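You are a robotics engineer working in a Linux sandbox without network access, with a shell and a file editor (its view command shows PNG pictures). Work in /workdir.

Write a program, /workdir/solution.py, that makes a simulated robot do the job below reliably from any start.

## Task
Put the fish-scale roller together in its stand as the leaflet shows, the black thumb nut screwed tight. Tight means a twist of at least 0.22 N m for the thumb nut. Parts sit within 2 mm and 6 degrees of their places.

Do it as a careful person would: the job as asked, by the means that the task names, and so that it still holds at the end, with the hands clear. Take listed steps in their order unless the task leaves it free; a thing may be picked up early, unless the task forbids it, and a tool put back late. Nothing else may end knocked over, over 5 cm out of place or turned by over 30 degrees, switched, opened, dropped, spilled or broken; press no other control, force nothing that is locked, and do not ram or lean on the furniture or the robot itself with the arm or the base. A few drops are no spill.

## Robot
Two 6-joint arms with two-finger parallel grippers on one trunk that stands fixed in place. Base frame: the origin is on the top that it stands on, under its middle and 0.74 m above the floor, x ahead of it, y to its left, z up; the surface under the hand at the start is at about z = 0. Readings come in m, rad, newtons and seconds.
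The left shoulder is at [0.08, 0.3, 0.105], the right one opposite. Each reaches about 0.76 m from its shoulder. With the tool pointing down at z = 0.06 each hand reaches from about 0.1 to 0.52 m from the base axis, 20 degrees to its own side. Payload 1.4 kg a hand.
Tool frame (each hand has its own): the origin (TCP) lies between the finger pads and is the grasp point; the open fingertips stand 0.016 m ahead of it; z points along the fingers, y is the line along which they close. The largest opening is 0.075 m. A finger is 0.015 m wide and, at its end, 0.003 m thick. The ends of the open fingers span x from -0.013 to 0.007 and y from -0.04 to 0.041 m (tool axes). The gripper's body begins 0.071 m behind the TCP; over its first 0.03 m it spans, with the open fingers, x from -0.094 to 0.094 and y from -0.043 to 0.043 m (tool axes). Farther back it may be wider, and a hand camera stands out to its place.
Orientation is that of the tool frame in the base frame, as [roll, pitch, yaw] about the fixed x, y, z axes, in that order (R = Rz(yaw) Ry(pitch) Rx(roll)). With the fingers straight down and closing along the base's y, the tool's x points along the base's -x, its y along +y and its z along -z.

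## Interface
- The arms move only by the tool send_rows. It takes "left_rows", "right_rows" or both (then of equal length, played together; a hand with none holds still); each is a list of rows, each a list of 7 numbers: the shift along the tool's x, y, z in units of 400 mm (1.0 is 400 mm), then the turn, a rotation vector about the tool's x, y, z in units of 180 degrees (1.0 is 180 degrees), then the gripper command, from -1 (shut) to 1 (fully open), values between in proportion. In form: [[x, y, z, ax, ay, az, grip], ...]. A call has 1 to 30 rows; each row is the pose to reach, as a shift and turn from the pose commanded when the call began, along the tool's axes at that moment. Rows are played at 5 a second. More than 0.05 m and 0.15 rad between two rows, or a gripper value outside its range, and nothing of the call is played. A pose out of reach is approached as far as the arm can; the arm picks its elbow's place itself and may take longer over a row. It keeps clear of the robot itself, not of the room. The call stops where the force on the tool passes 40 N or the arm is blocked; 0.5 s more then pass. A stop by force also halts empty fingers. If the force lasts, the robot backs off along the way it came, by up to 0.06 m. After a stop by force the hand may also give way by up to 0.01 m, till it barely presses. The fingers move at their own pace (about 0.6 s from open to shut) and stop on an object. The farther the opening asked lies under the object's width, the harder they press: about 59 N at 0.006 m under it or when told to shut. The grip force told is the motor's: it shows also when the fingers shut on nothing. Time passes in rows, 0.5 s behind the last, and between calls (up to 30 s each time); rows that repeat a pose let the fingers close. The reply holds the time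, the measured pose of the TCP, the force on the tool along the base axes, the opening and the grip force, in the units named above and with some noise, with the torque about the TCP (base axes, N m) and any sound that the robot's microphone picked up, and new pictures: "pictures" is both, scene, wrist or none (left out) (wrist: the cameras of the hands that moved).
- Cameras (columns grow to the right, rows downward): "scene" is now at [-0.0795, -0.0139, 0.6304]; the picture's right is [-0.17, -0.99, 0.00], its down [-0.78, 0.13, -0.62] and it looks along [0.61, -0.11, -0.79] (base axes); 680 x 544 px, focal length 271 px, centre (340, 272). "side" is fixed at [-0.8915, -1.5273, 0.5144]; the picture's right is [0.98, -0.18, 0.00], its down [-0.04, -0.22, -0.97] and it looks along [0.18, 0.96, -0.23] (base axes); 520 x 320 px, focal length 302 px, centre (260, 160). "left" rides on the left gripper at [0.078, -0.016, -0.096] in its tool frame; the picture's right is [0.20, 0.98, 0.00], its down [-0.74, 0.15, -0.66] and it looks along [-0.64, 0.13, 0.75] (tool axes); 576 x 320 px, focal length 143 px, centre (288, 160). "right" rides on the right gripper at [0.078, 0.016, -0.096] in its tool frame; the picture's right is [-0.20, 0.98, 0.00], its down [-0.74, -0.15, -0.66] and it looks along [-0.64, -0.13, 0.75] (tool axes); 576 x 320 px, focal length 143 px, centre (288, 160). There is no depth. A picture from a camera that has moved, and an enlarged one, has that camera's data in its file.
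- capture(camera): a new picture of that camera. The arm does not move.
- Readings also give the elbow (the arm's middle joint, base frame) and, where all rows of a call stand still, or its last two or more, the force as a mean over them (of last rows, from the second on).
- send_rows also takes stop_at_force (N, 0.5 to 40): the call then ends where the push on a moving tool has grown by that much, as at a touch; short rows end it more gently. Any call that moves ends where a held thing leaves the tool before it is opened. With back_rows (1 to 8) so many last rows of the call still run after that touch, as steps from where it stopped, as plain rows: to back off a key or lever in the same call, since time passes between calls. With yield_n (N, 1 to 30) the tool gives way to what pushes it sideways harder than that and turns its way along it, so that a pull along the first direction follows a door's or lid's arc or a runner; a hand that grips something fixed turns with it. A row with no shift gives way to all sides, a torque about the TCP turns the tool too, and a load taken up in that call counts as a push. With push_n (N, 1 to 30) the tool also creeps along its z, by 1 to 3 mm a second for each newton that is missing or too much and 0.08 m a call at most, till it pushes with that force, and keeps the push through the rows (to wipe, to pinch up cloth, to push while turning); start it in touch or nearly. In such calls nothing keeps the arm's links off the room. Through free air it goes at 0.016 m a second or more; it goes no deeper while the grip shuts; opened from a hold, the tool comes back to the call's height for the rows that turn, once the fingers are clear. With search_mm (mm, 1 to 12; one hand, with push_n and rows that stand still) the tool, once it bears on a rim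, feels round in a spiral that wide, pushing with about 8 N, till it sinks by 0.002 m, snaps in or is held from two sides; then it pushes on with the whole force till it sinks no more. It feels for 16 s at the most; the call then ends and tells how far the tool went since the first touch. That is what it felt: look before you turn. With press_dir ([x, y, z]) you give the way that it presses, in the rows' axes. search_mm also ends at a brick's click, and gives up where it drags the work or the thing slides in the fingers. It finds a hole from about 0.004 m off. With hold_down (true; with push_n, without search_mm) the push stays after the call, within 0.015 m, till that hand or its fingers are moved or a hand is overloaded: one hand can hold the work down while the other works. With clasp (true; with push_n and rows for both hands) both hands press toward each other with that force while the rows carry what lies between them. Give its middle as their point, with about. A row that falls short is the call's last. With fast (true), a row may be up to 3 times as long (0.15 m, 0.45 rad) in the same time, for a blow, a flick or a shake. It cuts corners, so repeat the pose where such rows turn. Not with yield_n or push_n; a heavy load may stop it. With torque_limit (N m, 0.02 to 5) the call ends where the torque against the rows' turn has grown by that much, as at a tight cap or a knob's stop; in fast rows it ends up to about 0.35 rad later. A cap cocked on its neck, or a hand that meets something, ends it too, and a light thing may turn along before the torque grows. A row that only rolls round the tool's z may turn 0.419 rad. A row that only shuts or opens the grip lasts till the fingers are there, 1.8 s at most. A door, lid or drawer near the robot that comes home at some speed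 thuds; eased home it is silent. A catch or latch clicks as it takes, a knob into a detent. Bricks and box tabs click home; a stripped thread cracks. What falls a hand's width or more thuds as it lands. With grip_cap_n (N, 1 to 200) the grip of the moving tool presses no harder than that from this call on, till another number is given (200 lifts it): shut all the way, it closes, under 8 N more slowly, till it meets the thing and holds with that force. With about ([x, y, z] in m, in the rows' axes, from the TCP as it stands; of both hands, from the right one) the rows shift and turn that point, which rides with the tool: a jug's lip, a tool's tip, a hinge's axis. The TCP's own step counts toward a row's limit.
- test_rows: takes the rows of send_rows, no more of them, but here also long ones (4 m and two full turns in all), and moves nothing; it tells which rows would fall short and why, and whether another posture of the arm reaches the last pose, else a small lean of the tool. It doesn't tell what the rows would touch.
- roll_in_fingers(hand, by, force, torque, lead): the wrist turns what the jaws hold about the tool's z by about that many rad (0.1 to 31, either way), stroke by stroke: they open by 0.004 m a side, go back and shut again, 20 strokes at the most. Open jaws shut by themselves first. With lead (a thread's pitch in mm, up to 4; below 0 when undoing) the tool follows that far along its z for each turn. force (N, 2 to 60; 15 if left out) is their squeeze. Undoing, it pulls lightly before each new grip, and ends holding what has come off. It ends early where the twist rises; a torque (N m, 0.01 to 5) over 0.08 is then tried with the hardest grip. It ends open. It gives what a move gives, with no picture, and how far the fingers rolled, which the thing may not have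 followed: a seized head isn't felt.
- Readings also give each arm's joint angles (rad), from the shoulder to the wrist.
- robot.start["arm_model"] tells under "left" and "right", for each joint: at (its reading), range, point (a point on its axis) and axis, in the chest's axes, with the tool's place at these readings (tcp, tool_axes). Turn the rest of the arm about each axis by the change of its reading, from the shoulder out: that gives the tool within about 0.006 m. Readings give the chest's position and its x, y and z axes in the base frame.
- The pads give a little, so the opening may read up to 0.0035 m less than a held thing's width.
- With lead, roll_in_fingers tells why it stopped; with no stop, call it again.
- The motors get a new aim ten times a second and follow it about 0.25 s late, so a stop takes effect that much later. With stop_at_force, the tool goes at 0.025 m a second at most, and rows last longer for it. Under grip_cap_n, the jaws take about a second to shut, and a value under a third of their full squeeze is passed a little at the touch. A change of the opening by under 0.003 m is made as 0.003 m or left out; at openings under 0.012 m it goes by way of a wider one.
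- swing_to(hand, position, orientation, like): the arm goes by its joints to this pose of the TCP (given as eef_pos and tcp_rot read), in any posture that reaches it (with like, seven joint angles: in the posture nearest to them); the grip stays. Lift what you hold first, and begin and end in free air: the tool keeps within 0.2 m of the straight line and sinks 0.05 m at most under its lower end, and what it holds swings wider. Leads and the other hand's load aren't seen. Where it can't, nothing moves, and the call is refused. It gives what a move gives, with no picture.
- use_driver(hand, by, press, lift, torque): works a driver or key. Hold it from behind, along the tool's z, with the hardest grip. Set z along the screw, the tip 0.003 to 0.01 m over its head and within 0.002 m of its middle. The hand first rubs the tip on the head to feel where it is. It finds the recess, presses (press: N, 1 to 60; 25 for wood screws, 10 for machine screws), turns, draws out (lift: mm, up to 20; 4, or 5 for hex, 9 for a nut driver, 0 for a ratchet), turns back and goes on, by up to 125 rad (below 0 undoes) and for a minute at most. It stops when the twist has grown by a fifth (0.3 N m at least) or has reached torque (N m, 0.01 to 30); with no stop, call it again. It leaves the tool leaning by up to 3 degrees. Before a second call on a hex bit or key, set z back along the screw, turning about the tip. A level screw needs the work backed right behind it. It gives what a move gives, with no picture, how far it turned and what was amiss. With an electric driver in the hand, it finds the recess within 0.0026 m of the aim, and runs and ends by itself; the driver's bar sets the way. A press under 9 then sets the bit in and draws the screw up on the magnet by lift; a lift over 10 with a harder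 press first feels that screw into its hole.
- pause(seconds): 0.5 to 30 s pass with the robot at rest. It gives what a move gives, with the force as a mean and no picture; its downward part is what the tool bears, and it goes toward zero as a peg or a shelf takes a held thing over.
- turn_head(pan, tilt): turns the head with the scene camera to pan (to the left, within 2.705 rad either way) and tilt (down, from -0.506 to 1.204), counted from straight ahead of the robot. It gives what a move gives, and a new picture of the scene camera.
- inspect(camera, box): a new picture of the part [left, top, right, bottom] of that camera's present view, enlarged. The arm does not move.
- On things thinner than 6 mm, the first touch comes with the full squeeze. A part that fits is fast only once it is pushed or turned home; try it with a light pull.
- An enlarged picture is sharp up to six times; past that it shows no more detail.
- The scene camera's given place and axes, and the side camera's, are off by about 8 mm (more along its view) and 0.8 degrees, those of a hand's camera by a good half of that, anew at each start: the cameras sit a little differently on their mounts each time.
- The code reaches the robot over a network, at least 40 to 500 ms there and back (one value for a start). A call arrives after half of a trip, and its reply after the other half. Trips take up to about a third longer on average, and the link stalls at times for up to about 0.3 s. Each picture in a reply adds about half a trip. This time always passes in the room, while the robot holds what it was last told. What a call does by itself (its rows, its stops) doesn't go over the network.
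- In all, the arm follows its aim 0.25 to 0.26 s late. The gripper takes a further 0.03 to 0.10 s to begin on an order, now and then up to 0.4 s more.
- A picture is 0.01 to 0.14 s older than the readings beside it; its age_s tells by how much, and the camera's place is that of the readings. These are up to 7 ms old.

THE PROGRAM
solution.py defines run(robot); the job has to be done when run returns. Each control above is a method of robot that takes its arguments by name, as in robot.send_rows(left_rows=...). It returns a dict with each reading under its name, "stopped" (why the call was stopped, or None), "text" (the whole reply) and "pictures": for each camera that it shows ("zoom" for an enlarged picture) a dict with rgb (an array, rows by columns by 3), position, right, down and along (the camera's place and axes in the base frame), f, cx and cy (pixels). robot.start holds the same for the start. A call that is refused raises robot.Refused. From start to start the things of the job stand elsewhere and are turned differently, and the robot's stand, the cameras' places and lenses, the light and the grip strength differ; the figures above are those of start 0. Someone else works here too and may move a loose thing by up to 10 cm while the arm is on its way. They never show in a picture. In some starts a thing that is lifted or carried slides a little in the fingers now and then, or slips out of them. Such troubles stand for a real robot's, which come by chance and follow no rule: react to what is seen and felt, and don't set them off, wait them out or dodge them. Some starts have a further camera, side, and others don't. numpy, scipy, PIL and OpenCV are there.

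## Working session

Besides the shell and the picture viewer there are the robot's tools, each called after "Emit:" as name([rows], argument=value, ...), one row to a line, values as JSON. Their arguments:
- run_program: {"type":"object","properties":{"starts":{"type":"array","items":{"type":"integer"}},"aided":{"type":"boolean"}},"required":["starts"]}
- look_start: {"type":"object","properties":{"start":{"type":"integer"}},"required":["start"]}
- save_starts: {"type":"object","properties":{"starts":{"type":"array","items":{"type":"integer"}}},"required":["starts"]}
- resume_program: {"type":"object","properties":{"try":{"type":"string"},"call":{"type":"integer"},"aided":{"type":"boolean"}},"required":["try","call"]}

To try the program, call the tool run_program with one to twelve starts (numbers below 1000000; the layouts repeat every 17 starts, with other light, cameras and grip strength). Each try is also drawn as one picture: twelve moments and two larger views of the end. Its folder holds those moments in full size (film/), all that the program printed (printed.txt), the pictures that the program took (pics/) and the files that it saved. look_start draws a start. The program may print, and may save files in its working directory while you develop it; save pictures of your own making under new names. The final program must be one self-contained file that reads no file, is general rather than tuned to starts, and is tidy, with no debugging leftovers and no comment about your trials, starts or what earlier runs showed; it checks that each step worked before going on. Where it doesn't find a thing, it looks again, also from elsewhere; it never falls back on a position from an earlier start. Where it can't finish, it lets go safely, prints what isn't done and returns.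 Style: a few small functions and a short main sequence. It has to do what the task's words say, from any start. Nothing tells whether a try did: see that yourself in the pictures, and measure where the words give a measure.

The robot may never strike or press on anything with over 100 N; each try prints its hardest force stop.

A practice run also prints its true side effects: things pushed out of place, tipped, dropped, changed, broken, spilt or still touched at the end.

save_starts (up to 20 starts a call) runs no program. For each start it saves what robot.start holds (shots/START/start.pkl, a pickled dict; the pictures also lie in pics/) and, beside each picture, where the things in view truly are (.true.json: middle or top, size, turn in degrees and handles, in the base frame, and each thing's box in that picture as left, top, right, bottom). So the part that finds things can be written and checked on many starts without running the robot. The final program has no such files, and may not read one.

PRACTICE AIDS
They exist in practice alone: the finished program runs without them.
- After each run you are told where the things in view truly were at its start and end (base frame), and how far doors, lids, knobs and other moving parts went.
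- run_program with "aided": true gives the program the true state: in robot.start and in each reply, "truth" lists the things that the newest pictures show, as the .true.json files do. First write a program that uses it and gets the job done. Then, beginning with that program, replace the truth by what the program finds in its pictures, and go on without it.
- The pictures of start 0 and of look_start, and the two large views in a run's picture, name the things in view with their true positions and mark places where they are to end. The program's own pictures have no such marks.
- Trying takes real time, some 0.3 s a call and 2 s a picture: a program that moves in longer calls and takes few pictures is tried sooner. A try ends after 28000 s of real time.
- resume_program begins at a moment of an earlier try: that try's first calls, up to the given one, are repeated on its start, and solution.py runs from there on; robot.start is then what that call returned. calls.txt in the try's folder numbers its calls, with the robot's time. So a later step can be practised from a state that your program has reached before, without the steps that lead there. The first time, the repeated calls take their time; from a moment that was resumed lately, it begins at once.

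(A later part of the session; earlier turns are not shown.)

View /workdir/pics/m1.png

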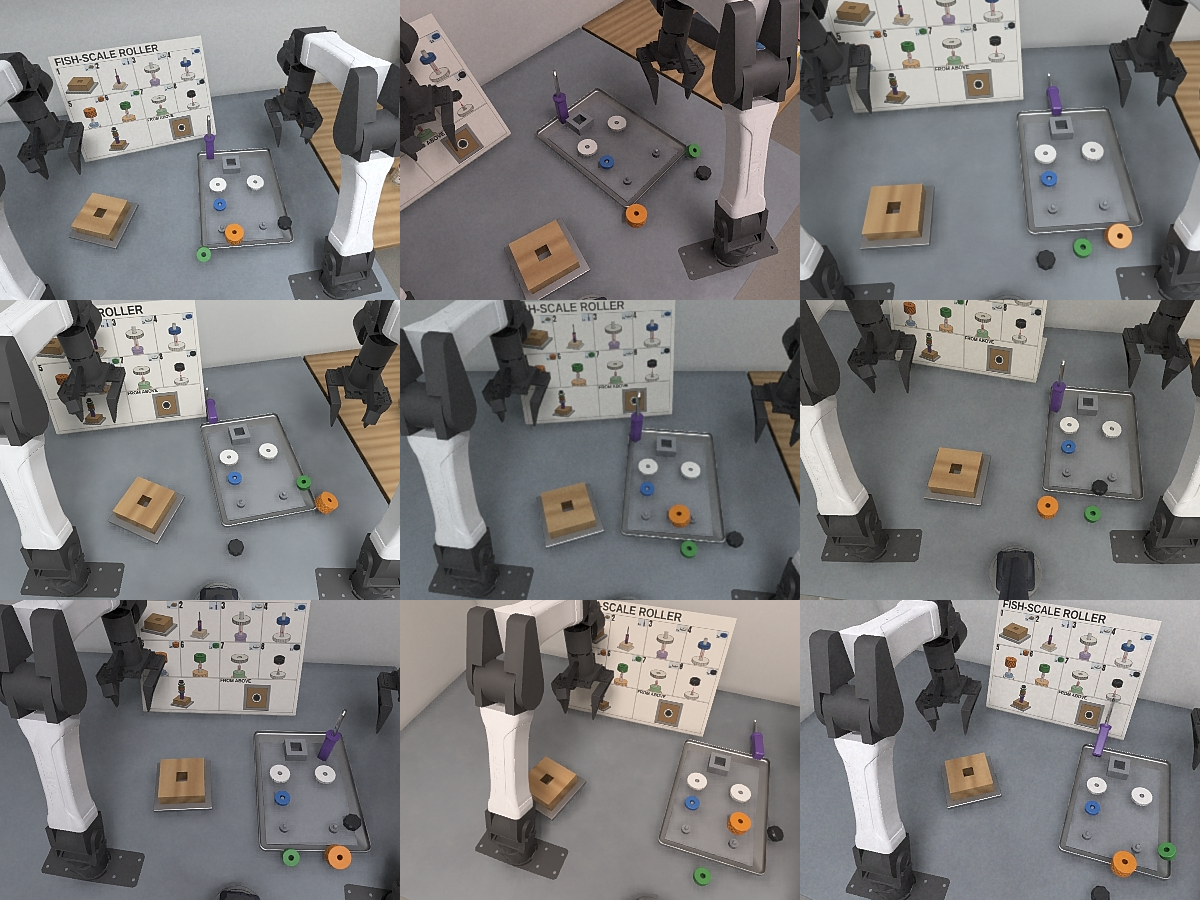

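View /workdir/pics/m2.png

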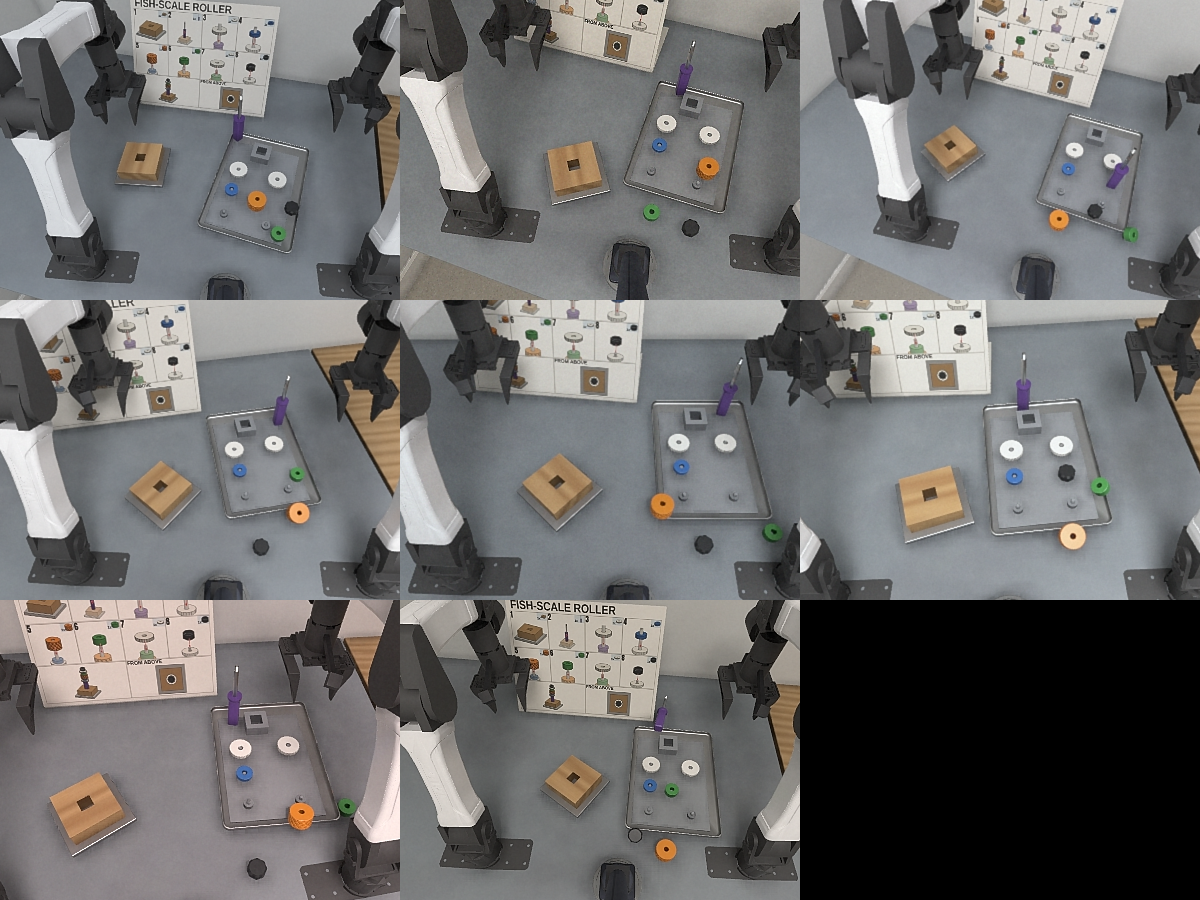

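```bash
cd /workdir/dev; cat e2.py | head -40; python3 - <<'E'
import pickle,numpy as np,cv2
from PIL import Image
for s in (3,8,12,16):
    L=pickle.load(open(f'../runs/004_start{s}/log.pkl','rb'))
    print(s,[(i,l['tag'][:10],l.get('side'),l.get('zoom')) for i,l in enumerate(L)])
E
```

```text
def run(robot):
    L=Arm(robot,'left'); R=Arm(robot,'right')
    tr=robot.start['truth']
    st=np.array(truth(robot.start,'roller stand')[0]['centre']); st[2]=0.045
    def snap(A,tag,X,rad):
        z=zoomat(robot,A.side,camof(A,robot.start),X,rad)
        if z is not None: LOG.append(dict(tag=tag,side=A.side,q=A.q,T=A.T,cmd=A.cmd,F=A.F,M=A.M,zoom=z,X=X,gap=A.gap,truth=A.r['truth']))
    def at(A,p,lean,roll=0,side=0):
        d=np.array(p)-A.pt[0]; az=np.arctan2(d[1],d[0])
        return pose(turn(UP*az)@turn([side,0,0])@tool(0,lean,roll),p)
    L.line(at(L,st+[0,0,0.1],0.3)); snap(L,'stand',st,0.1)
    for lean,roll,side,dz,dx,dy in [(0,0,0,0.08,0,0),(0,0.9,0,0.08,0,0),(0,-0.9,0,0.08,0,0),(0.8,0,0,0.06,-0.02,0),(0.8,0,0.5,0.08,0,0),(0.8,0,-0.5,0.08,0,0),(0.35,0,0,0.16,0,0),(0.35,0,0,0.16,0,0.015),(0.35,0,0,0.16,0,0),(0.35,0,0,0.13,0,0),(-0.3,0,0,0.04,-0.04,0),(0.1,0,0,0.13,0,0),(0.1,0.6,0,0.13,0,0),(0.1,-0.6,0,0.13,0,0)]:
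        L.line(at(L,st+[dx,dy,dz],lean,roll,side)); snap(L,'stand',st,0.1)
    L.line(at(L,[0.2,0.45,0.15],0.3))
    R.line(at(R,[0.38,-0.3,0.22],0.5))
    for p,lean,roll in [([0.35,-0.1,0.22],0.5,0),([0.35,-0.1,0.22],0.5,-0.8),([0.25,0.0,0.22],0.5,0),([0.2,0.0,0.1],0.2,0),([0.2,-0.05,0.08],0,-0.5),([0.2,-0.05,0.08],0,0.5),([0.15,-0.12,0.08],0,0),([0.18,-0.2,0.08],0,-1.0),([0.15,-0.1,0.1],0.6,0),([0.2,-0.05,0.08],0.3,0)]:
        R.line(at(R,p,lean,roll)); snap(R,'stand',st,0.09)
    for t in tr:
        if t['name'] in('stitch disc','narrow spacer','scale drum','wide spacer','thumb nut'):
            c=np.array(t['centre']); 
            R.line(at(R,[*R.T[:2,3],0.2],0.45)); R.line(at(R,[c[0],c[1],0.2],0.45))
            snap(R,t['name'],c,0.04)
    c=np.array(truth(robot.start,'roller handle')[0]['centre'])
    d=unit(np.r_[c[:2]-R.pt[0][:2],0])
    R.line(at(R,[*(c-0.06*d)[:2],0.2],0.9)); snap(R,'roller handle',c,0.11); snap(R,'tip',c+[0,0,0.07],0.03)
    R.line(at(R,[0.3,-0.3,0.2],0.45))
    R.line(at(R,[0.2,-0.47,0.2],0.45))
    p=robot.capture(camera='scene')['pictures']['scene']; LOG.append(dict(tag='scene',side='scene',zoom=p,truth=R.r['truth']))
    for t in tr:
        if t['name'] in('stitch disc','narrow spacer','scale drum','wide spacer','thumb nut','roller handle','roller stand','roller pan'):
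            LOG.append(dict(tag=t['name'],side='scene',X=t['centre'],zoom=zoomat(robot,'scene',p,np.array(t['centre']),max(t['size'])*0.7)))
    pickle.dump(LOG,open('log.pkl','wb'))
3 [(0, 'stand', 'left', {'position': array([0.1314, 0.2242, 0.2141]), 'right': array([ 0.4588,  0.8862, -0.0639]), 'down': array([ 0.5024, -0.1994,  0.8413]), 'along': array([ 0.7329, -0.4182, -0.5367]), 'f': 283.4, 'cx': 280.1, 'cy': 301.0, 'age_s': 0.055, 'rgb': array([[[165, 167, 173],
        [165, 166, 173],
        [171, 173, 181],
        ...,
        [136, 142, 145],
        [138, 145, 146],
        [139, 146, 147]],

       [[171, 172, 178],
        [171, 173, 179],
        [171, 174, 181],
        ...,
        [137, 143, 147],
        [139, 145, 147],
        [137, 143, 146]],

       [[174, 174, 178],
        [175, 176, 180],
        [172, 173, 178],
        ...,
        [142, 148, 151],
        [143, 150, 153],
        [141, 147, 151]],

       ...,

       [[233, 198, 154],
        [229, 195, 151],
        [224, 193, 148],
        ...,
        [248, 243, 235],
        [247, 242, 233],
        [247, 242, 232]],

       [[235, 200, 154],
        [235, 201, 152],
        [236, 201, 154],
        ...,
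        [245, 240, 232],
        [244, 239, 229],
        [246, 242, 232]],

       [[237, 204, 156],
        [238, 203, 153],
        [236, 200, 150],
        ...,
        [242, 236, 229],
        [242, 239, 229],
        [247, 245, 238]]], shape=(320, 576, 3), dtype=uint8)}), (1, 'stand', 'left', {'position': array([0.1482, 0.2096, 0.2198]), 'right': array([ 0.4534,  0.8913, -0.0042]), 'down': array([ 0.6708, -0.3381,  0.6601]), 'along': array([ 0.5869, -0.3022, -0.7512]), 'f': 296.5, 'cx': 289.0, 'cy': 247.3, 'age_s': 0.05, 'rgb': array([[[171, 172, 175],
        [172, 173, 177],
        [167, 172, 175],
        ...,
        [118, 120, 124],
        [120, 126, 130],
        [124, 131, 137]],

       [[173, 170, 176],
        [170, 171, 176],
        [170, 174, 178],
        ...,
        [123, 126, 128],
        [122, 126, 129],
        [125, 133, 135]],

       [[166, 165, 173],
        [169, 168, 175],
        [170, 170, 176],
        ...,
        [124, 129, 129],
        [123, 127, 128],
        [127, 135, 134]],

       ...,

       [[117,  77,  36],
        [107,  70,  35],
        [102,  69,  38],
        ...,
        [231, 227, 218],
        [228, 226, 217],
        [232, 230, 220]],

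       [[126,  80,  34],
        [117,  76,  34],
        [113,  75,  37],
        ...,
        [229, 224, 217],
        [227, 225, 217],
        [233, 228, 222]],

       [[132,  84,  39],
        [120,  75,  35],
        [120,  76,  38],
        ...,
        [229, 224, 215],
        [228, 225, 215],
        [229, 221, 218]]], shape=(320, 576, 3), dtype=uint8)}), (2, 'stand', 'left', {'position': array([0.2059, 0.2483, 0.2208]), 'right': array([0.9767, 0.2145, 0.0019]), 'down': array([ 0.1594, -0.7316,  0.6629]), 'along': array([ 0.1436, -0.647 , -0.7488]), 'f': 292.7, 'cx': 292.1, 'cy': 254.4, 'age_s': 0.032, 'rgb': array([[[111, 111, 111],
        [116, 113, 116],
        [117, 114, 114],
        ...,
        [111, 116, 118],
        [114, 116, 121],
        [119, 122, 121]],

       [[109, 108, 109],
        [115, 112, 114],
        [118, 113, 115],
        ...,
        [111, 116, 120],
        [107, 112, 115],
        [111, 115, 118]],

       [[115, 115, 114],
        [114, 112, 113],
        [118, 113, 114],
        ...,
        [110, 114, 118],
        [112, 115, 119],
        [116, 119, 123]],

       ...,

       [[ 33,  33,  31],
        [ 38,  38,  36],
        [ 36,  36,  37],
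        ...,
        [244, 239, 233],
        [245, 239, 235],
        [243, 238, 232]],

       [[ 34,  33,  32],
        [ 29,  28,  28],
        [ 26,  26,  26],
        ...,
        [235, 233, 226],
        [241, 237, 230],
        [243, 240, 231]],

       [[ 31,  31,  31],
        [ 24,  24,  24],
        [ 20,  21,  18],
        ...,
        [230, 226, 221],
        [237, 233, 229],
        [243, 237, 233]]], shape=(320, 576, 3), dtype=uint8)}), (3, 'stand', 'left', {'position': array([0.1495, 0.137 , 0.2214]), 'right': array([-0.4061,  0.9138, -0.0038]), 'down': array([0.6864, 0.3078, 0.6589]), 'along': array([ 0.6033,  0.265 , -0.7522]), 'f': 296.5, 'cx': 282.8, 'cy': 251.4, 'age_s': 0.028, 'rgb': array([[[136, 133, 136],
        [140, 139, 138],
        [137, 136, 133],
        ...,
        [ 44,  43,  42],
        [ 45,  41,  41],
        [ 41,  41,  39]],

       [[137, 133, 135],
        [139, 137, 137],
        [136, 132, 133],
        ...,
        [ 45,  44,  43],
        [ 46,  43,  42],
        [ 46,  43,  44]],

       [[136, 133, 132],
        [136, 137, 136],
        [136, 137, 136],
        ...,
        [ 44,  44,  40],
        [ 43,  40,  39],
        [ 44,  42,  40]],

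       ...,

       [[158, 164, 167],
        [153, 157, 163],
        [153, 157, 163],
        ...,
        [143, 147, 151],
        [142, 147, 150],
        [143, 145, 149]],

       [[152, 157, 160],
        [152, 154, 163],
        [151, 153, 161],
        ...,
        [141, 144, 150],
        [141, 146, 150],
        [137, 140, 145]],

       [[150, 154, 155],
        [150, 153, 160],
        [150, 153, 162],
        ...,
        [139, 143, 150],
        [140, 146, 150],
        [135, 139, 144]]], shape=(320, 576, 3), dtype=uint8)}), (4, 'stand', 'left', {'position': array([0.0954, 0.2256, 0.1376]), 'right': array([ 0.391 ,  0.9032, -0.1773]), 'down': array([0.2495, 0.0814, 0.9649]), 'along': array([ 0.8859, -0.4216, -0.1936]), 'f': 241.6, 'cx': 260.9, 'cy': 260.7, 'age_s': 0.028, 'rgb': array([[[177, 179, 186],
        [173, 180, 183],
        [178, 186, 187],
        ...,
        [130, 136, 138],
        [127, 130, 139],
        [124, 131, 135]],

       [[178, 180, 188],
        [174, 179, 188],
        [173, 177, 182],
        ...,
        [130, 137, 140],
        [127, 131, 136],
        [129, 132, 136]],

       [[173, 177, 184],
        [171, 175, 184],
        [171, 175, 180],
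        ...,
        [135, 139, 144],
        [128, 133, 136],
        [126, 132, 136]],

       ...,

       [[188, 186, 180],
        [185, 184, 178],
        [186, 185, 179],
        ...,
        [253, 247, 242],
        [255, 251, 242],
        [254, 251, 241]],

       [[187, 184, 180],
        [185, 184, 178],
        [185, 183, 175],
        ...,
        [252, 248, 241],
        [253, 249, 241],
        [255, 252, 244]],

       [[187, 184, 180],
        [185, 184, 180],
        [181, 181, 174],
        ...,
        [250, 245, 236],
        [249, 246, 240],
        [255, 255, 250]]], shape=(320, 576, 3), dtype=uint8)}), (5, 'stand', 'left', {'position': array([0.1099, 0.2203, 0.1398]), 'right': array([0.3942, 0.8637, 0.3143]), 'down': array([-0.0092, -0.3382,  0.941 ]), 'along': array([ 0.919 , -0.3739, -0.1254]), 'f': 210.7, 'cx': 332.3, 'cy': 236.3, 'age_s': 0.056, 'rgb': array([[[164, 164, 170],
        [164, 169, 174],
        [163, 167, 173],
        ...,
        [166, 172, 179],
        [163, 167, 171],
        [162, 167, 172]],

       [[165, 166, 171],
        [166, 171, 173],
        [163, 169, 171],
        ...,
        [165, 174, 182],
        [166, 173, 178],
        [169, 173, 177]],

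       [[165, 169, 173],
        [162, 168, 171],
        [161, 167, 171],
        ...,
        [163, 169, 175],
        [163, 170, 175],
        [164, 172, 175]],

       ...,

       [[246, 212, 163],
        [247, 212, 163],
        [249, 213, 163],
        ...,
        [202, 200, 197],
        [197, 197, 194],
        [195, 193, 191]],

       [[243, 208, 159],
        [244, 208, 160],
        [245, 210, 162],
        ...,
        [198, 198, 194],
        [197, 197, 195],
        [198, 194, 194]],

       [[243, 206, 163],
        [246, 212, 164],
        [250, 213, 166],
        ...,
        [197, 194, 190],
        [200, 197, 196],
        [202, 195, 196]]], shape=(320, 576, 3), dtype=uint8)}), (6, 'stand', 'left', {'position': array([0.1174, 0.2278, 0.1603]), 'right': array([ 0.1925,  0.7748, -0.6021]), 'down': array([0.4397, 0.4804, 0.7589]), 'along': array([ 0.8772, -0.4108, -0.2482]), 'f': 227.0, 'cx': 214.8, 'cy': 254.6, 'age_s': 0.049, 'rgb': array([[[171, 172, 178],
        [173, 176, 181],
        [171, 175, 178],
        ...,
        [146, 147, 152],
        [142, 147, 150],
        [147, 147, 153]],

       [[170, 171, 175],
        [169, 174, 177],
        [167, 170, 175],
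        ...,
        [147, 151, 154],
        [146, 149, 154],
        [150, 154, 158]],

       [[169, 173, 177],
        [171, 175, 181],
        [171, 175, 179],
        ...,
        [142, 149, 154],
        [140, 144, 151],
        [145, 149, 156]],

       ...,

       [[234, 230, 227],
        [232, 229, 225],
        [231, 230, 227],
        ...,
        [110, 112, 115],
        [107, 111, 111],
        [106, 108, 112]],

       [[235, 231, 228],
        [227, 224, 221],
        [230, 227, 223],
        ...,
        [113, 113, 117],
        [111, 113, 115],
        [111, 115, 119]],

       [[231, 228, 224],
        [233, 231, 226],
        [235, 234, 226],
        ...,
        [114, 119, 121],
        [113, 117, 118],
        [114, 118, 120]]], shape=(320, 576, 3), dtype=uint8)}), (7, 'stand', 'left', {'position': array([0.1451, 0.2084, 0.279 ]), 'right': array([ 0.3157,  0.9445, -0.091 ]), 'down': array([ 0.5877, -0.1193,  0.8002]), 'along': array([ 0.7449, -0.3061, -0.5928]), 'f': 328.7, 'cx': 271.9, 'cy': 368.6, 'age_s': 0.052, 'rgb': array([[[185, 193, 195],
        [186, 193, 196],
        [185, 188, 193],
        ...,
        [154, 157, 164],
        [159, 157, 165],
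        [157, 156, 164]],

       [[181, 187, 193],
        [184, 190, 196],
        [184, 191, 193],
        ...,
        [151, 160, 164],
        [150, 157, 162],
        [150, 156, 160]],

       [[185, 188, 195],
        [187, 190, 195],
        [186, 193, 194],
        ...,
        [152, 160, 163],
        [152, 161, 163],
        [152, 159, 162]],

       ...,

       [[ 78, 128,  74],
        [ 57,  95,  53],
        [ 24,  54,  22],
        ...,
        [222, 217, 208],
        [222, 218, 208],
        [225, 222, 212]],

       [[111, 171, 108],
        [ 83, 131,  80],
        [ 46,  81,  45],
        ...,
        [222, 218, 208],
        [221, 219, 208],
        [219, 216, 207]],

       [[118, 185, 116],
        [ 97, 152,  96],
        [ 64, 103,  64],
        ...,
        [222, 217, 206],
        [221, 218, 207],
        [221, 215, 205]]], shape=(320, 576, 3), dtype=uint8)}), (8, 'stand', 'left', {'position': array([0.1444, 0.2146, 0.2811]), 'right': array([ 0.2722,  0.9582, -0.0884]), 'down': array([ 0.5906, -0.0939,  0.8014]), 'along': array([ 0.7596, -0.2703, -0.5915]), 'f': 334.1, 'cx': 288.0, 'cy': 374.6, 'age_s': 0.039, 'rgb': array([[[184, 189, 195],
        [180, 186, 189],
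        [179, 185, 188],
        ...,
        [154, 158, 164],
        [146, 152, 156],
        [148, 152, 153]],

       [[186, 188, 194],
        [183, 187, 191],
        [182, 186, 192],
        ...,
        [152, 157, 163],
        [152, 156, 160],
        [153, 155, 159]],

       [[185, 185, 190],
        [184, 186, 190],
        [185, 187, 192],
        ...,
        [156, 161, 165],
        [154, 163, 164],
        [153, 161, 162]],

       ...,

       [[ 51,  99,  52],
        [ 65, 114,  65],
        [ 71, 123,  70],
        ...,
        [205, 200, 192],
        [204, 195, 189],
        [201, 193, 186]],

       [[ 87, 147,  86],
        [ 92, 152,  92],
        [ 94, 159,  95],
        ...,
        [203, 198, 191],
        [202, 197, 189],
        [200, 195, 187]],

       [[114, 182, 110],
        [110, 179, 109],
        [105, 175, 104],
        ...,
        [203, 199, 193],
        [202, 196, 191],
        [201, 193, 187]]], shape=(320, 576, 3), dtype=uint8)}), (9, 'stand', 'left', {'position': array([0.1441, 0.2103, 0.2795]), 'right': array([ 0.3085,  0.9473, -0.0864]), 'down': array([ 0.5968, -0.122 ,  0.7931]), 'along': array([ 0.7407, -0.2963, -0.6029]), 'f': 335.4, 'cx': 277.4, 'cy': 376.2, 'age_s': 0.026, 'rgb': array([[[175, 181, 182],
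        [171, 174, 182],
        [172, 176, 182],
        ...,
        [146, 152, 157],
        [146, 151, 160],
        [148, 154, 160]],

       [[177, 183, 186],
        [179, 180, 185],
        [177, 179, 186],
        ...,
        [146, 151, 155],
        [148, 151, 158],
        [144, 148, 154]],

       [[182, 186, 188],
        [182, 181, 186],
        [177, 179, 184],
        ...,
        [147, 153, 156],
        [145, 148, 153],
        [146, 152, 155]],

       ...,

       [[ 94, 151,  95],
        [ 92, 143,  90],
        [ 81, 129,  79],
< truncated lines 494-7737 >
...,
        [209, 209, 201]],

       ...,

       [[198, 200, 197],
        [197, 198, 196],
        [200, 202, 200],
        ...,
        [170, 176, 175],
        [176, 180, 179],
        [179, 181, 182]],

       [[199, 199, 197],
        [201, 201, 199],
        [196, 199, 197],
        ...,
        [171, 176, 176],
        [175, 178, 180],
        [177, 179, 181]],

       [[202, 199, 200],
        [199, 200, 199],
        [196, 199, 196],
        ...,
        [171, 174, 173],
        [173, 176, 177],
        [176, 179, 182]]], shape=(320, 576, 3), dtype=uint8)}), (32, 'tip', 'right', {'position': array([ 0.3195, -0.1744,  0.1974]), 'right': array([-0.2608,  0.9535,  0.1515]), 'down': array([ 0.0236, -0.1506,  0.9883]), 'along': array([0.9651, 0.2613, 0.0168]), 'f': 856.1, 'cx': 348.0, 'cy': 679.0, 'age_s': 0.015, 'rgb': array([[[ 78,  81,  86],
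        [ 78,  84,  88],
        [ 75,  83,  88],
        ...,
        [193, 195, 190],
        [194, 196, 190],
        [193, 194, 185]],

       [[ 78,  82,  85],
        [ 74,  82,  85],
        [ 75,  84,  88],
        ...,
        [193, 195, 187],
        [195, 197, 190],
        [195, 195, 188]],

       [[ 78,  85,  87],
        [ 72,  80,  84],
        [ 77,  83,  88],
        ...,
        [198, 197, 190],
        [198, 198, 190],
        [197, 198, 191]],

       ...,

       [[145, 148, 148],
        [148, 149, 148],
        [148, 150, 149],
        ...,
        [ 35,  32,  30],
        [114, 110, 108],
        [223, 222, 216]],

       [[145, 147, 148],
        [147, 146, 146],
        [152, 152, 151],
        ...,
        [ 41,  38,  38],
        [123, 121, 118],
        [226, 226, 220]],

       [[148, 150, 150],
        [149, 149, 150],
        [151, 152, 150],
        ...,
        [ 57,  56,  54],
        [143, 145, 138],
        [230, 229, 223]]], shape=(320, 576, 3), dtype=uint8)}), (33, 'scene', 'scene', {'position': array([-0.0868,  0.0021,  0.6209]), 'right': array([ 0.0284, -0.9996,  0.    ]), 'down': array([-0.8559, -0.0243, -0.5166]), 'along': array([ 0.5164,  0.0146, -0.8562]), 'f': 266.9, 'cx': 340.0, 'cy': 272.0, 'age_s': 0.041, 'rgb': array([[[146, 145, 137],
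        [142, 138, 131],
        [142, 139, 133],
        ...,
        [129, 123, 116],
        [129, 123, 117],
        [129, 124, 118]],

       [[140, 138, 130],
        [141, 138, 131],
        [143, 140, 133],
        ...,
        [129, 125, 117],
        [129, 124, 117],
        [129, 125, 117]],

       [[142, 139, 132],
        [143, 140, 132],
        [143, 140, 133],
        ...,
        [131, 125, 118],
        [130, 125, 118],
        [129, 125, 117]],

       ...,

       [[142, 138, 131],
        [142, 138, 130],
        [143, 139, 131],
        ...,
        [127, 119, 107],
        [129, 120, 107],
        [130, 121, 109]],

       [[143, 141, 132],
        [143, 139, 131],
        [143, 140, 132],
        ...,
        [126, 119, 107],
        [130, 121, 109],
        [129, 121, 109]],

       [[143, 141, 132],
        [141, 138, 130],
        [141, 138, 129],
        ...,
        [128, 121, 108],
        [129, 122, 109],
        [129, 120, 108]]], shape=(544, 680, 3), dtype=uint8)}), (34, 'roller sta', 'scene', {'position': array([-0.0868,  0.0021,  0.6209]), 'right': array([ 0.0284, -0.9996,  0.    ]), 'down': array([-0.8559, -0.0243, -0.5166]), 'along': array([ 0.5164,  0.0147, -0.8562]), 'f': 1591.8, 'cx': 596.5, 'cy': 215.3, 'age_s': 0.024, 'rgb': array([[[118, 121, 122],
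        [120, 121, 123],
        [121, 122, 123],
        ...,
        [153, 148, 139],
        [ 70,  67,  62],
        [ 65,  62,  61]],

       [[122, 126, 125],
        [121, 123, 124],
        [121, 122, 123],
        ...,
        [149, 144, 135],
        [ 72,  69,  64],
        [ 68,  65,  63]],

       [[124, 126, 126],
        [122, 124, 124],
        [122, 123, 124],
        ...,
        [147, 143, 134],
        [ 68,  64,  58],
        [ 63,  61,  57]],

       ...,

       [[120, 123, 123],
        [119, 121, 121],
        [118, 121, 122],
        ...,
        [103, 102,  98],
        [102, 100,  96],
        [ 99,  97,  93]],

       [[118, 121, 121],
        [119, 122, 123],
        [119, 122, 123],
        ...,
        [101,  99,  95],
        [101,  98,  94],
        [ 97,  95,  91]],

       [[119, 121, 123],
        [119, 121, 123],
        [119, 123, 123],
        ...,
        [100,  98,  94],
        [100,  98,  94],
        [ 99,  97,  92]]], shape=(544, 680, 3), dtype=uint8)}), (35, 'roller han', 'scene', {'position': array([-0.0867,  0.0021,  0.6209]), 'right': array([ 0.0284, -0.9996,  0.    ]), 'down': array([-0.8559, -0.0243, -0.5166]), 'along': array([ 0.5164,  0.0147, -0.8562]), 'f': 1605.9, 'cx': 72.2, 'cy': 645.1, 'age_s': 0.041, 'rgb': array([[[ 75,  69,  62],
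        [ 29,  24,  16],
        [152, 146, 137],
        ...,
        [171, 168, 161],
        [171, 168, 160],
        [173, 170, 161]],

       [[227, 220, 206],
        [180, 174, 161],
        [ 48,  42,  31],
        ...,
        [170, 166, 160],
        [170, 167, 159],
        [170, 167, 159]],

       [[196, 189, 171],
        [206, 200, 183],
        [212, 207, 192],
        ...,
        [170, 166, 158],
        [169, 166, 157],
        [168, 165, 156]],

       ...,

       [[123, 126, 124],
        [124, 127, 125],
        [122, 126, 125],
        ...,
        [114, 118, 117],
        [114, 117, 118],
        [117, 119, 119]],

       [[125, 127, 127],
        [123, 126, 125],
        [123, 126, 125],
        ...,
        [114, 117, 117],
        [114, 117, 117],
        [116, 119, 118]],

       [[125, 128, 127],
        [123, 126, 124],
        [124, 126, 125],
        ...,
        [117, 119, 119],
        [114, 116, 116],
        [115, 118, 118]]], shape=(544, 680, 3), dtype=uint8)}), (36, 'stitch dis', 'scene', {'position': array([-0.0867,  0.0021,  0.6209]), 'right': array([ 0.0284, -0.9996,  0.    ]), 'down': array([-0.8559, -0.0243, -0.5166]), 'along': array([ 0.5164,  0.0147, -0.8562]), 'f': 1605.9, 'cx': -102.3, 'cy': 308.1, 'age_s': 0.024, 'rgb': array([[[103, 105, 107],
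        [ 97,  98,  99],
        [ 95,  96,  97],
        ...,
        [125, 129, 129],
        [124, 127, 127],
        [122, 124, 124]],

       [[102, 104, 105],
        [ 99, 100, 100],
        [ 95,  96,  96],
        ...,
        [123, 127, 126],
        [122, 125, 124],
        [122, 124, 123]],

       [[101, 103, 103],
        [ 99, 101, 100],
        [ 97,  99,  99],
        ...,
        [121, 125, 124],
        [123, 126, 125],
        [125, 128, 128]],

       ...,

       [[136, 136, 135],
        [137, 137, 137],
        [136, 135, 135],
        ...,
        [106, 107, 105],
        [106, 106, 105],
        [105, 106, 104]],

       [[139, 138, 139],
        [139, 139, 139],
        [140, 139, 138],
        ...,
        [106, 107, 106],
        [106, 106, 105],
        [105, 104, 103]],

       [[142, 140, 141],
        [139, 138, 138],
        [140, 140, 139],
        ...,
        [105, 105, 106],
        [106, 105, 106],
        [107, 106, 105]]], shape=(544, 680, 3), dtype=uint8)}), (37, 'narrow spa', 'scene', {'position': array([-0.0867,  0.0021,  0.6209]), 'right': array([ 0.0284, -0.9996,  0.    ]), 'down': array([-0.8559, -0.0243, -0.5166]), 'along': array([ 0.5164,  0.0147, -0.8562]), 'f': 1591.8, 'cx': 143.2, 'cy': 200.4, 'age_s': 0.05, 'rgb': array([[[125, 126, 126],
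        [124, 124, 125],
        [124, 126, 125],
        ...,
        [102,  98,  93],
        [101,  97,  92],
        [ 97,  92,  89]],

       [[122, 123, 122],
        [123, 125, 123],
        [124, 126, 124],
        ...,
        [103, 101,  96],
        [100,  97,  93],
        [ 98,  96,  91]],

       [[121, 123, 122],
        [123, 124, 124],
        [125, 127, 127],
        ...,
        [104, 102,  96],
        [ 99,  96,  92],
        [ 98,  97,  91]],

       ...,

       [[121, 122, 122],
        [122, 123, 123],
        [122, 123, 123],
        ...,
        [114, 115, 113],
        [114, 114, 113],
        [112, 112, 111]],

       [[122, 123, 123],
        [121, 123, 122],
        [121, 122, 122],
        ...,
        [114, 114, 113],
        [115, 115, 114],
        [115, 114, 113]],

       [[122, 124, 124],
        [120, 121, 122],
        [121, 123, 122],
        ...,
        [114, 113, 111],
        [115, 115, 112],
        [114, 116, 112]]], shape=(544, 680, 3), dtype=uint8)}), (38, 'scale drum', 'scene', {'position': array([-0.0867,  0.0021,  0.6209]), 'right': array([ 0.0284, -0.9996,  0.    ]), 'down': array([-0.8559, -0.0243, -0.5166]), 'along': array([ 0.5164,  0.0147, -0.8562]), 'f': 1605.9, 'cx': 42.1, 'cy': -191.4, 'age_s': 0.033, 'rgb': array([[[134, 137, 136],
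        [127, 129, 130],
        [129, 131, 132],
        ...,
        [ 98, 100,  98],
        [ 99, 101, 101],
        [ 97,  99,  99]],

       [[128, 132, 131],
        [128, 132, 131],
        [130, 131, 132],
        ...,
        [ 97,  98,  98],
        [ 97,  99,  99],
        [ 95,  95,  96]],

       [[126, 129, 130],
        [127, 130, 130],
        [128, 129, 129],
        ...,
        [ 97,  99,  98],
        [ 96,  98,  97],
        [ 93,  94,  94]],

       ...,

       [[ 20,  21,  23],
        [ 39,  41,  43],
        [ 43,  45,  48],
        ...,
        [149, 150, 150],
        [150, 152, 152],
        [149, 152, 150]],

       [[ 23,  23,  25],
        [ 42,  43,  46],
        [ 41,  43,  45],
        ...,
        [150, 152, 153],
        [151, 153, 153],
        [151, 154, 153]],

       [[ 26,  26,  28],
        [ 45,  45,  49],
        [ 39,  41,  43],
        ...,
        [150, 152, 154],
        [150, 153, 153],
        [151, 154, 153]]], shape=(544, 680, 3), dtype=uint8)}), (39, 'wide space', 'scene', {'position': array([-0.0867,  0.0021,  0.6209]), 'right': array([ 0.0284, -0.9996,  0.    ]), 'down': array([-0.8559, -0.0243, -0.5166]), 'along': array([ 0.5164,  0.0147, -0.8562]), 'f': 1591.8, 'cx': 11.9, 'cy': 173.6, 'age_s': 0.026, 'rgb': array([[[119, 122, 123],
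        [119, 122, 123],
        [122, 125, 124],
        ...,
        [121, 126, 125],
        [122, 125, 125],
        [121, 123, 124]],

       [[121, 124, 124],
        [119, 123, 123],
        [123, 126, 126],
        ...,
        [122, 126, 126],
        [124, 127, 127],
        [123, 126, 126]],

       [[121, 123, 123],
        [122, 124, 124],
        [125, 127, 127],
        ...,
        [123, 127, 126],
        [124, 128, 126],
        [123, 127, 126]],

       ...,

       [[120, 123, 123],
        [118, 121, 121],
        [118, 122, 121],
        ...,
        [ 88,  91,  90],
        [ 91,  92,  92],
        [ 94,  95,  94]],

       [[124, 126, 127],
        [120, 123, 123],
        [118, 122, 121],
        ...,
        [ 89,  91,  91],
        [ 89,  91,  91],
        [ 89,  90,  90]],

       [[123, 125, 125],
        [118, 120, 121],
        [119, 120, 120],
        ...,
        [ 89,  91,  92],
        [ 88,  90,  91],
        [ 90,  93,  94]]], shape=(544, 680, 3), dtype=uint8)}), (40, 'stitch dis', 'scene', {'position': array([-0.0867,  0.0021,  0.6209]), 'right': array([ 0.0284, -0.9996,  0.    ]), 'down': array([-0.8559, -0.0243, -0.5166]), 'along': array([ 0.5164,  0.0147, -0.8562]), 'f': 1605.9, 'cx': 138.4, 'cy': 326.2, 'age_s': 0.019, 'rgb': array([[[ 97,  98,  99],
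        [ 98,  99, 100],
        [ 97, 100,  99],
        ...,
        [120, 121, 123],
        [120, 122, 123],
        [122, 123, 123]],

       [[ 99, 100, 100],
        [ 99, 101, 102],
        [ 97,  99, 100],
        ...,
        [119, 121, 121],
        [118, 120, 121],
        [118, 120, 120]],

       [[ 98, 100,  99],
        [101, 104, 104],
        [100, 103, 102],
        ...,
        [120, 121, 121],
        [120, 122, 121],
        [119, 121, 120]],

       ...,

       [[115, 116, 115],
        [115, 116, 116],
        [113, 113, 114],
        ...,
        [104, 102,  97],
        [103, 100,  95],
        [104, 101,  97]],

       [[113, 115, 115],
        [112, 114, 113],
        [110, 112, 112],
        ...,
        [104, 102,  97],
        [103, 101,  96],
        [105, 101,  97]],

       [[113, 115, 114],
        [113, 114, 113],
        [110, 112, 110],
        ...,
        [100,  99,  93],
        [101,  99,  94],
        [104, 101,  97]]], shape=(544, 680, 3), dtype=uint8)}), (41, 'thumb nut', 'scene', {'position': array([-0.0867,  0.0021,  0.6209]), 'right': array([ 0.0284, -0.9996,  0.    ]), 'down': array([-0.8559, -0.0243, -0.5166]), 'along': array([ 0.5164,  0.0147, -0.8562]), 'f': 1605.9, 'cx': 228.7, 'cy': -101.1, 'age_s': 0.036, 'rgb': array([[[153, 113,  75],
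        [161, 120,  81],
        [163, 123,  83],
        ...,
        [126, 125, 123],
        [124, 124, 123],
        [123, 123, 122]],

       [[162, 123,  83],
        [161, 121,  81],
        [160, 120,  81],
        ...,
        [125, 125, 124],
        [125, 125, 124],
        [127, 126, 125]],

       [[162, 121,  81],
        [160, 120,  79],
        [160, 120,  80],
        ...,
        [125, 126, 124],
        [125, 125, 124],
        [126, 126, 125]],

       ...,

       [[115, 117, 116],
        [112, 114, 113],
        [110, 111, 111],
        ...,
        [146, 148, 147],
        [144, 146, 146],
        [144, 147, 148]],

       [[116, 116, 117],
        [114, 115, 115],
        [111, 112, 112],
        ...,
        [144, 147, 147],
        [146, 148, 149],
        [144, 147, 149]],

       [[114, 115, 116],
        [111, 114, 114],
        [110, 112, 112],
        ...,
        [142, 145, 145],
        [143, 148, 146],
        [143, 147, 146]]], shape=(544, 680, 3), dtype=uint8)}), (42, 'roller pan', 'scene', {'position': array([-0.0867,  0.0021,  0.6209]), 'right': array([ 0.0284, -0.9996,  0.    ]), 'down': array([-0.8559, -0.0243, -0.5166]), 'along': array([ 0.5164,  0.0147, -0.8562]), 'f': 854.0, 'cx': 160.8, 'cy': 272.0, 'age_s': 0.019, 'rgb': array([[[202, 193, 183],
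        [207, 197, 185],
        [204, 194, 183],
        ...,
        [140, 113,  79],
        [138, 110,  77],
        [140, 112,  78]],

       [[203, 196, 182],
        [206, 197, 185],
        [206, 196, 185],
        ...,
        [145, 117,  84],
        [145, 118,  84],
        [148, 118,  85]],

       [[204, 197, 184],
        [208, 200, 188],
        [207, 197, 186],
        ...,
        [147, 119,  84],
        [148, 120,  86],
        [149, 119,  87]],

       ...,

       [[125, 126, 127],
        [126, 127, 128],
        [127, 129, 129],
        ...,
        [129, 126, 122],
        [131, 129, 125],
        [131, 126, 124]],

       [[127, 128, 129],
        [126, 127, 127],
        [126, 127, 127],
        ...,
        [128, 126, 123],
        [128, 125, 122],
        [131, 126, 123]],

       [[124, 127, 128],
        [126, 127, 128],
        [126, 128, 127],
        ...,
        [128, 126, 123],
        [132, 128, 125],
        [132, 128, 126]]], shape=(544, 680, 3), dtype=uint8)})]
```

```bash
cd /workdir/dev; python3 - <<'E'
import pickle,numpy as np,cv2
from PIL import Image
rows=[]
for s in (3,8,12,16):
    L=pickle.load(open(f'../runs/004_start{s}/log.pkl','rb'))
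    ims={}
    for l in L:
        if l['side']=='right' and l['tag'] in('stitch disc','narrow spacer','scale drum','wide spacer','thumb nut'):
            ims[l['tag']]=l['zoom']['rgb'][20:300,148:428]
    rows.append(np.hstack([ims.get(k,np.zeros((280,280,3),np.uint8)) for k in('stitch disc','narrow spacer','scale drum','wide spacer','thumb nut')]))
Image.fromarray(np.vstack(rows)).save('../pics/a.png')
rows=[]
for s in (3,8,12,16):
    L=pickle.load(open(f'../runs/004_start{s}/log.pkl','rb'))
    rows.append(np.hstack([l['zoom']['rgb'] for l in L if l['side']=='right' and l['tag'] in('roller handle','tip')]+[np.zeros((320,576,3),np.uint8)]*2)[:,:1152])
Image.fromarray(np.vstack(rows)).save('../pics/b.png')
E
```

```text
(no output)
```

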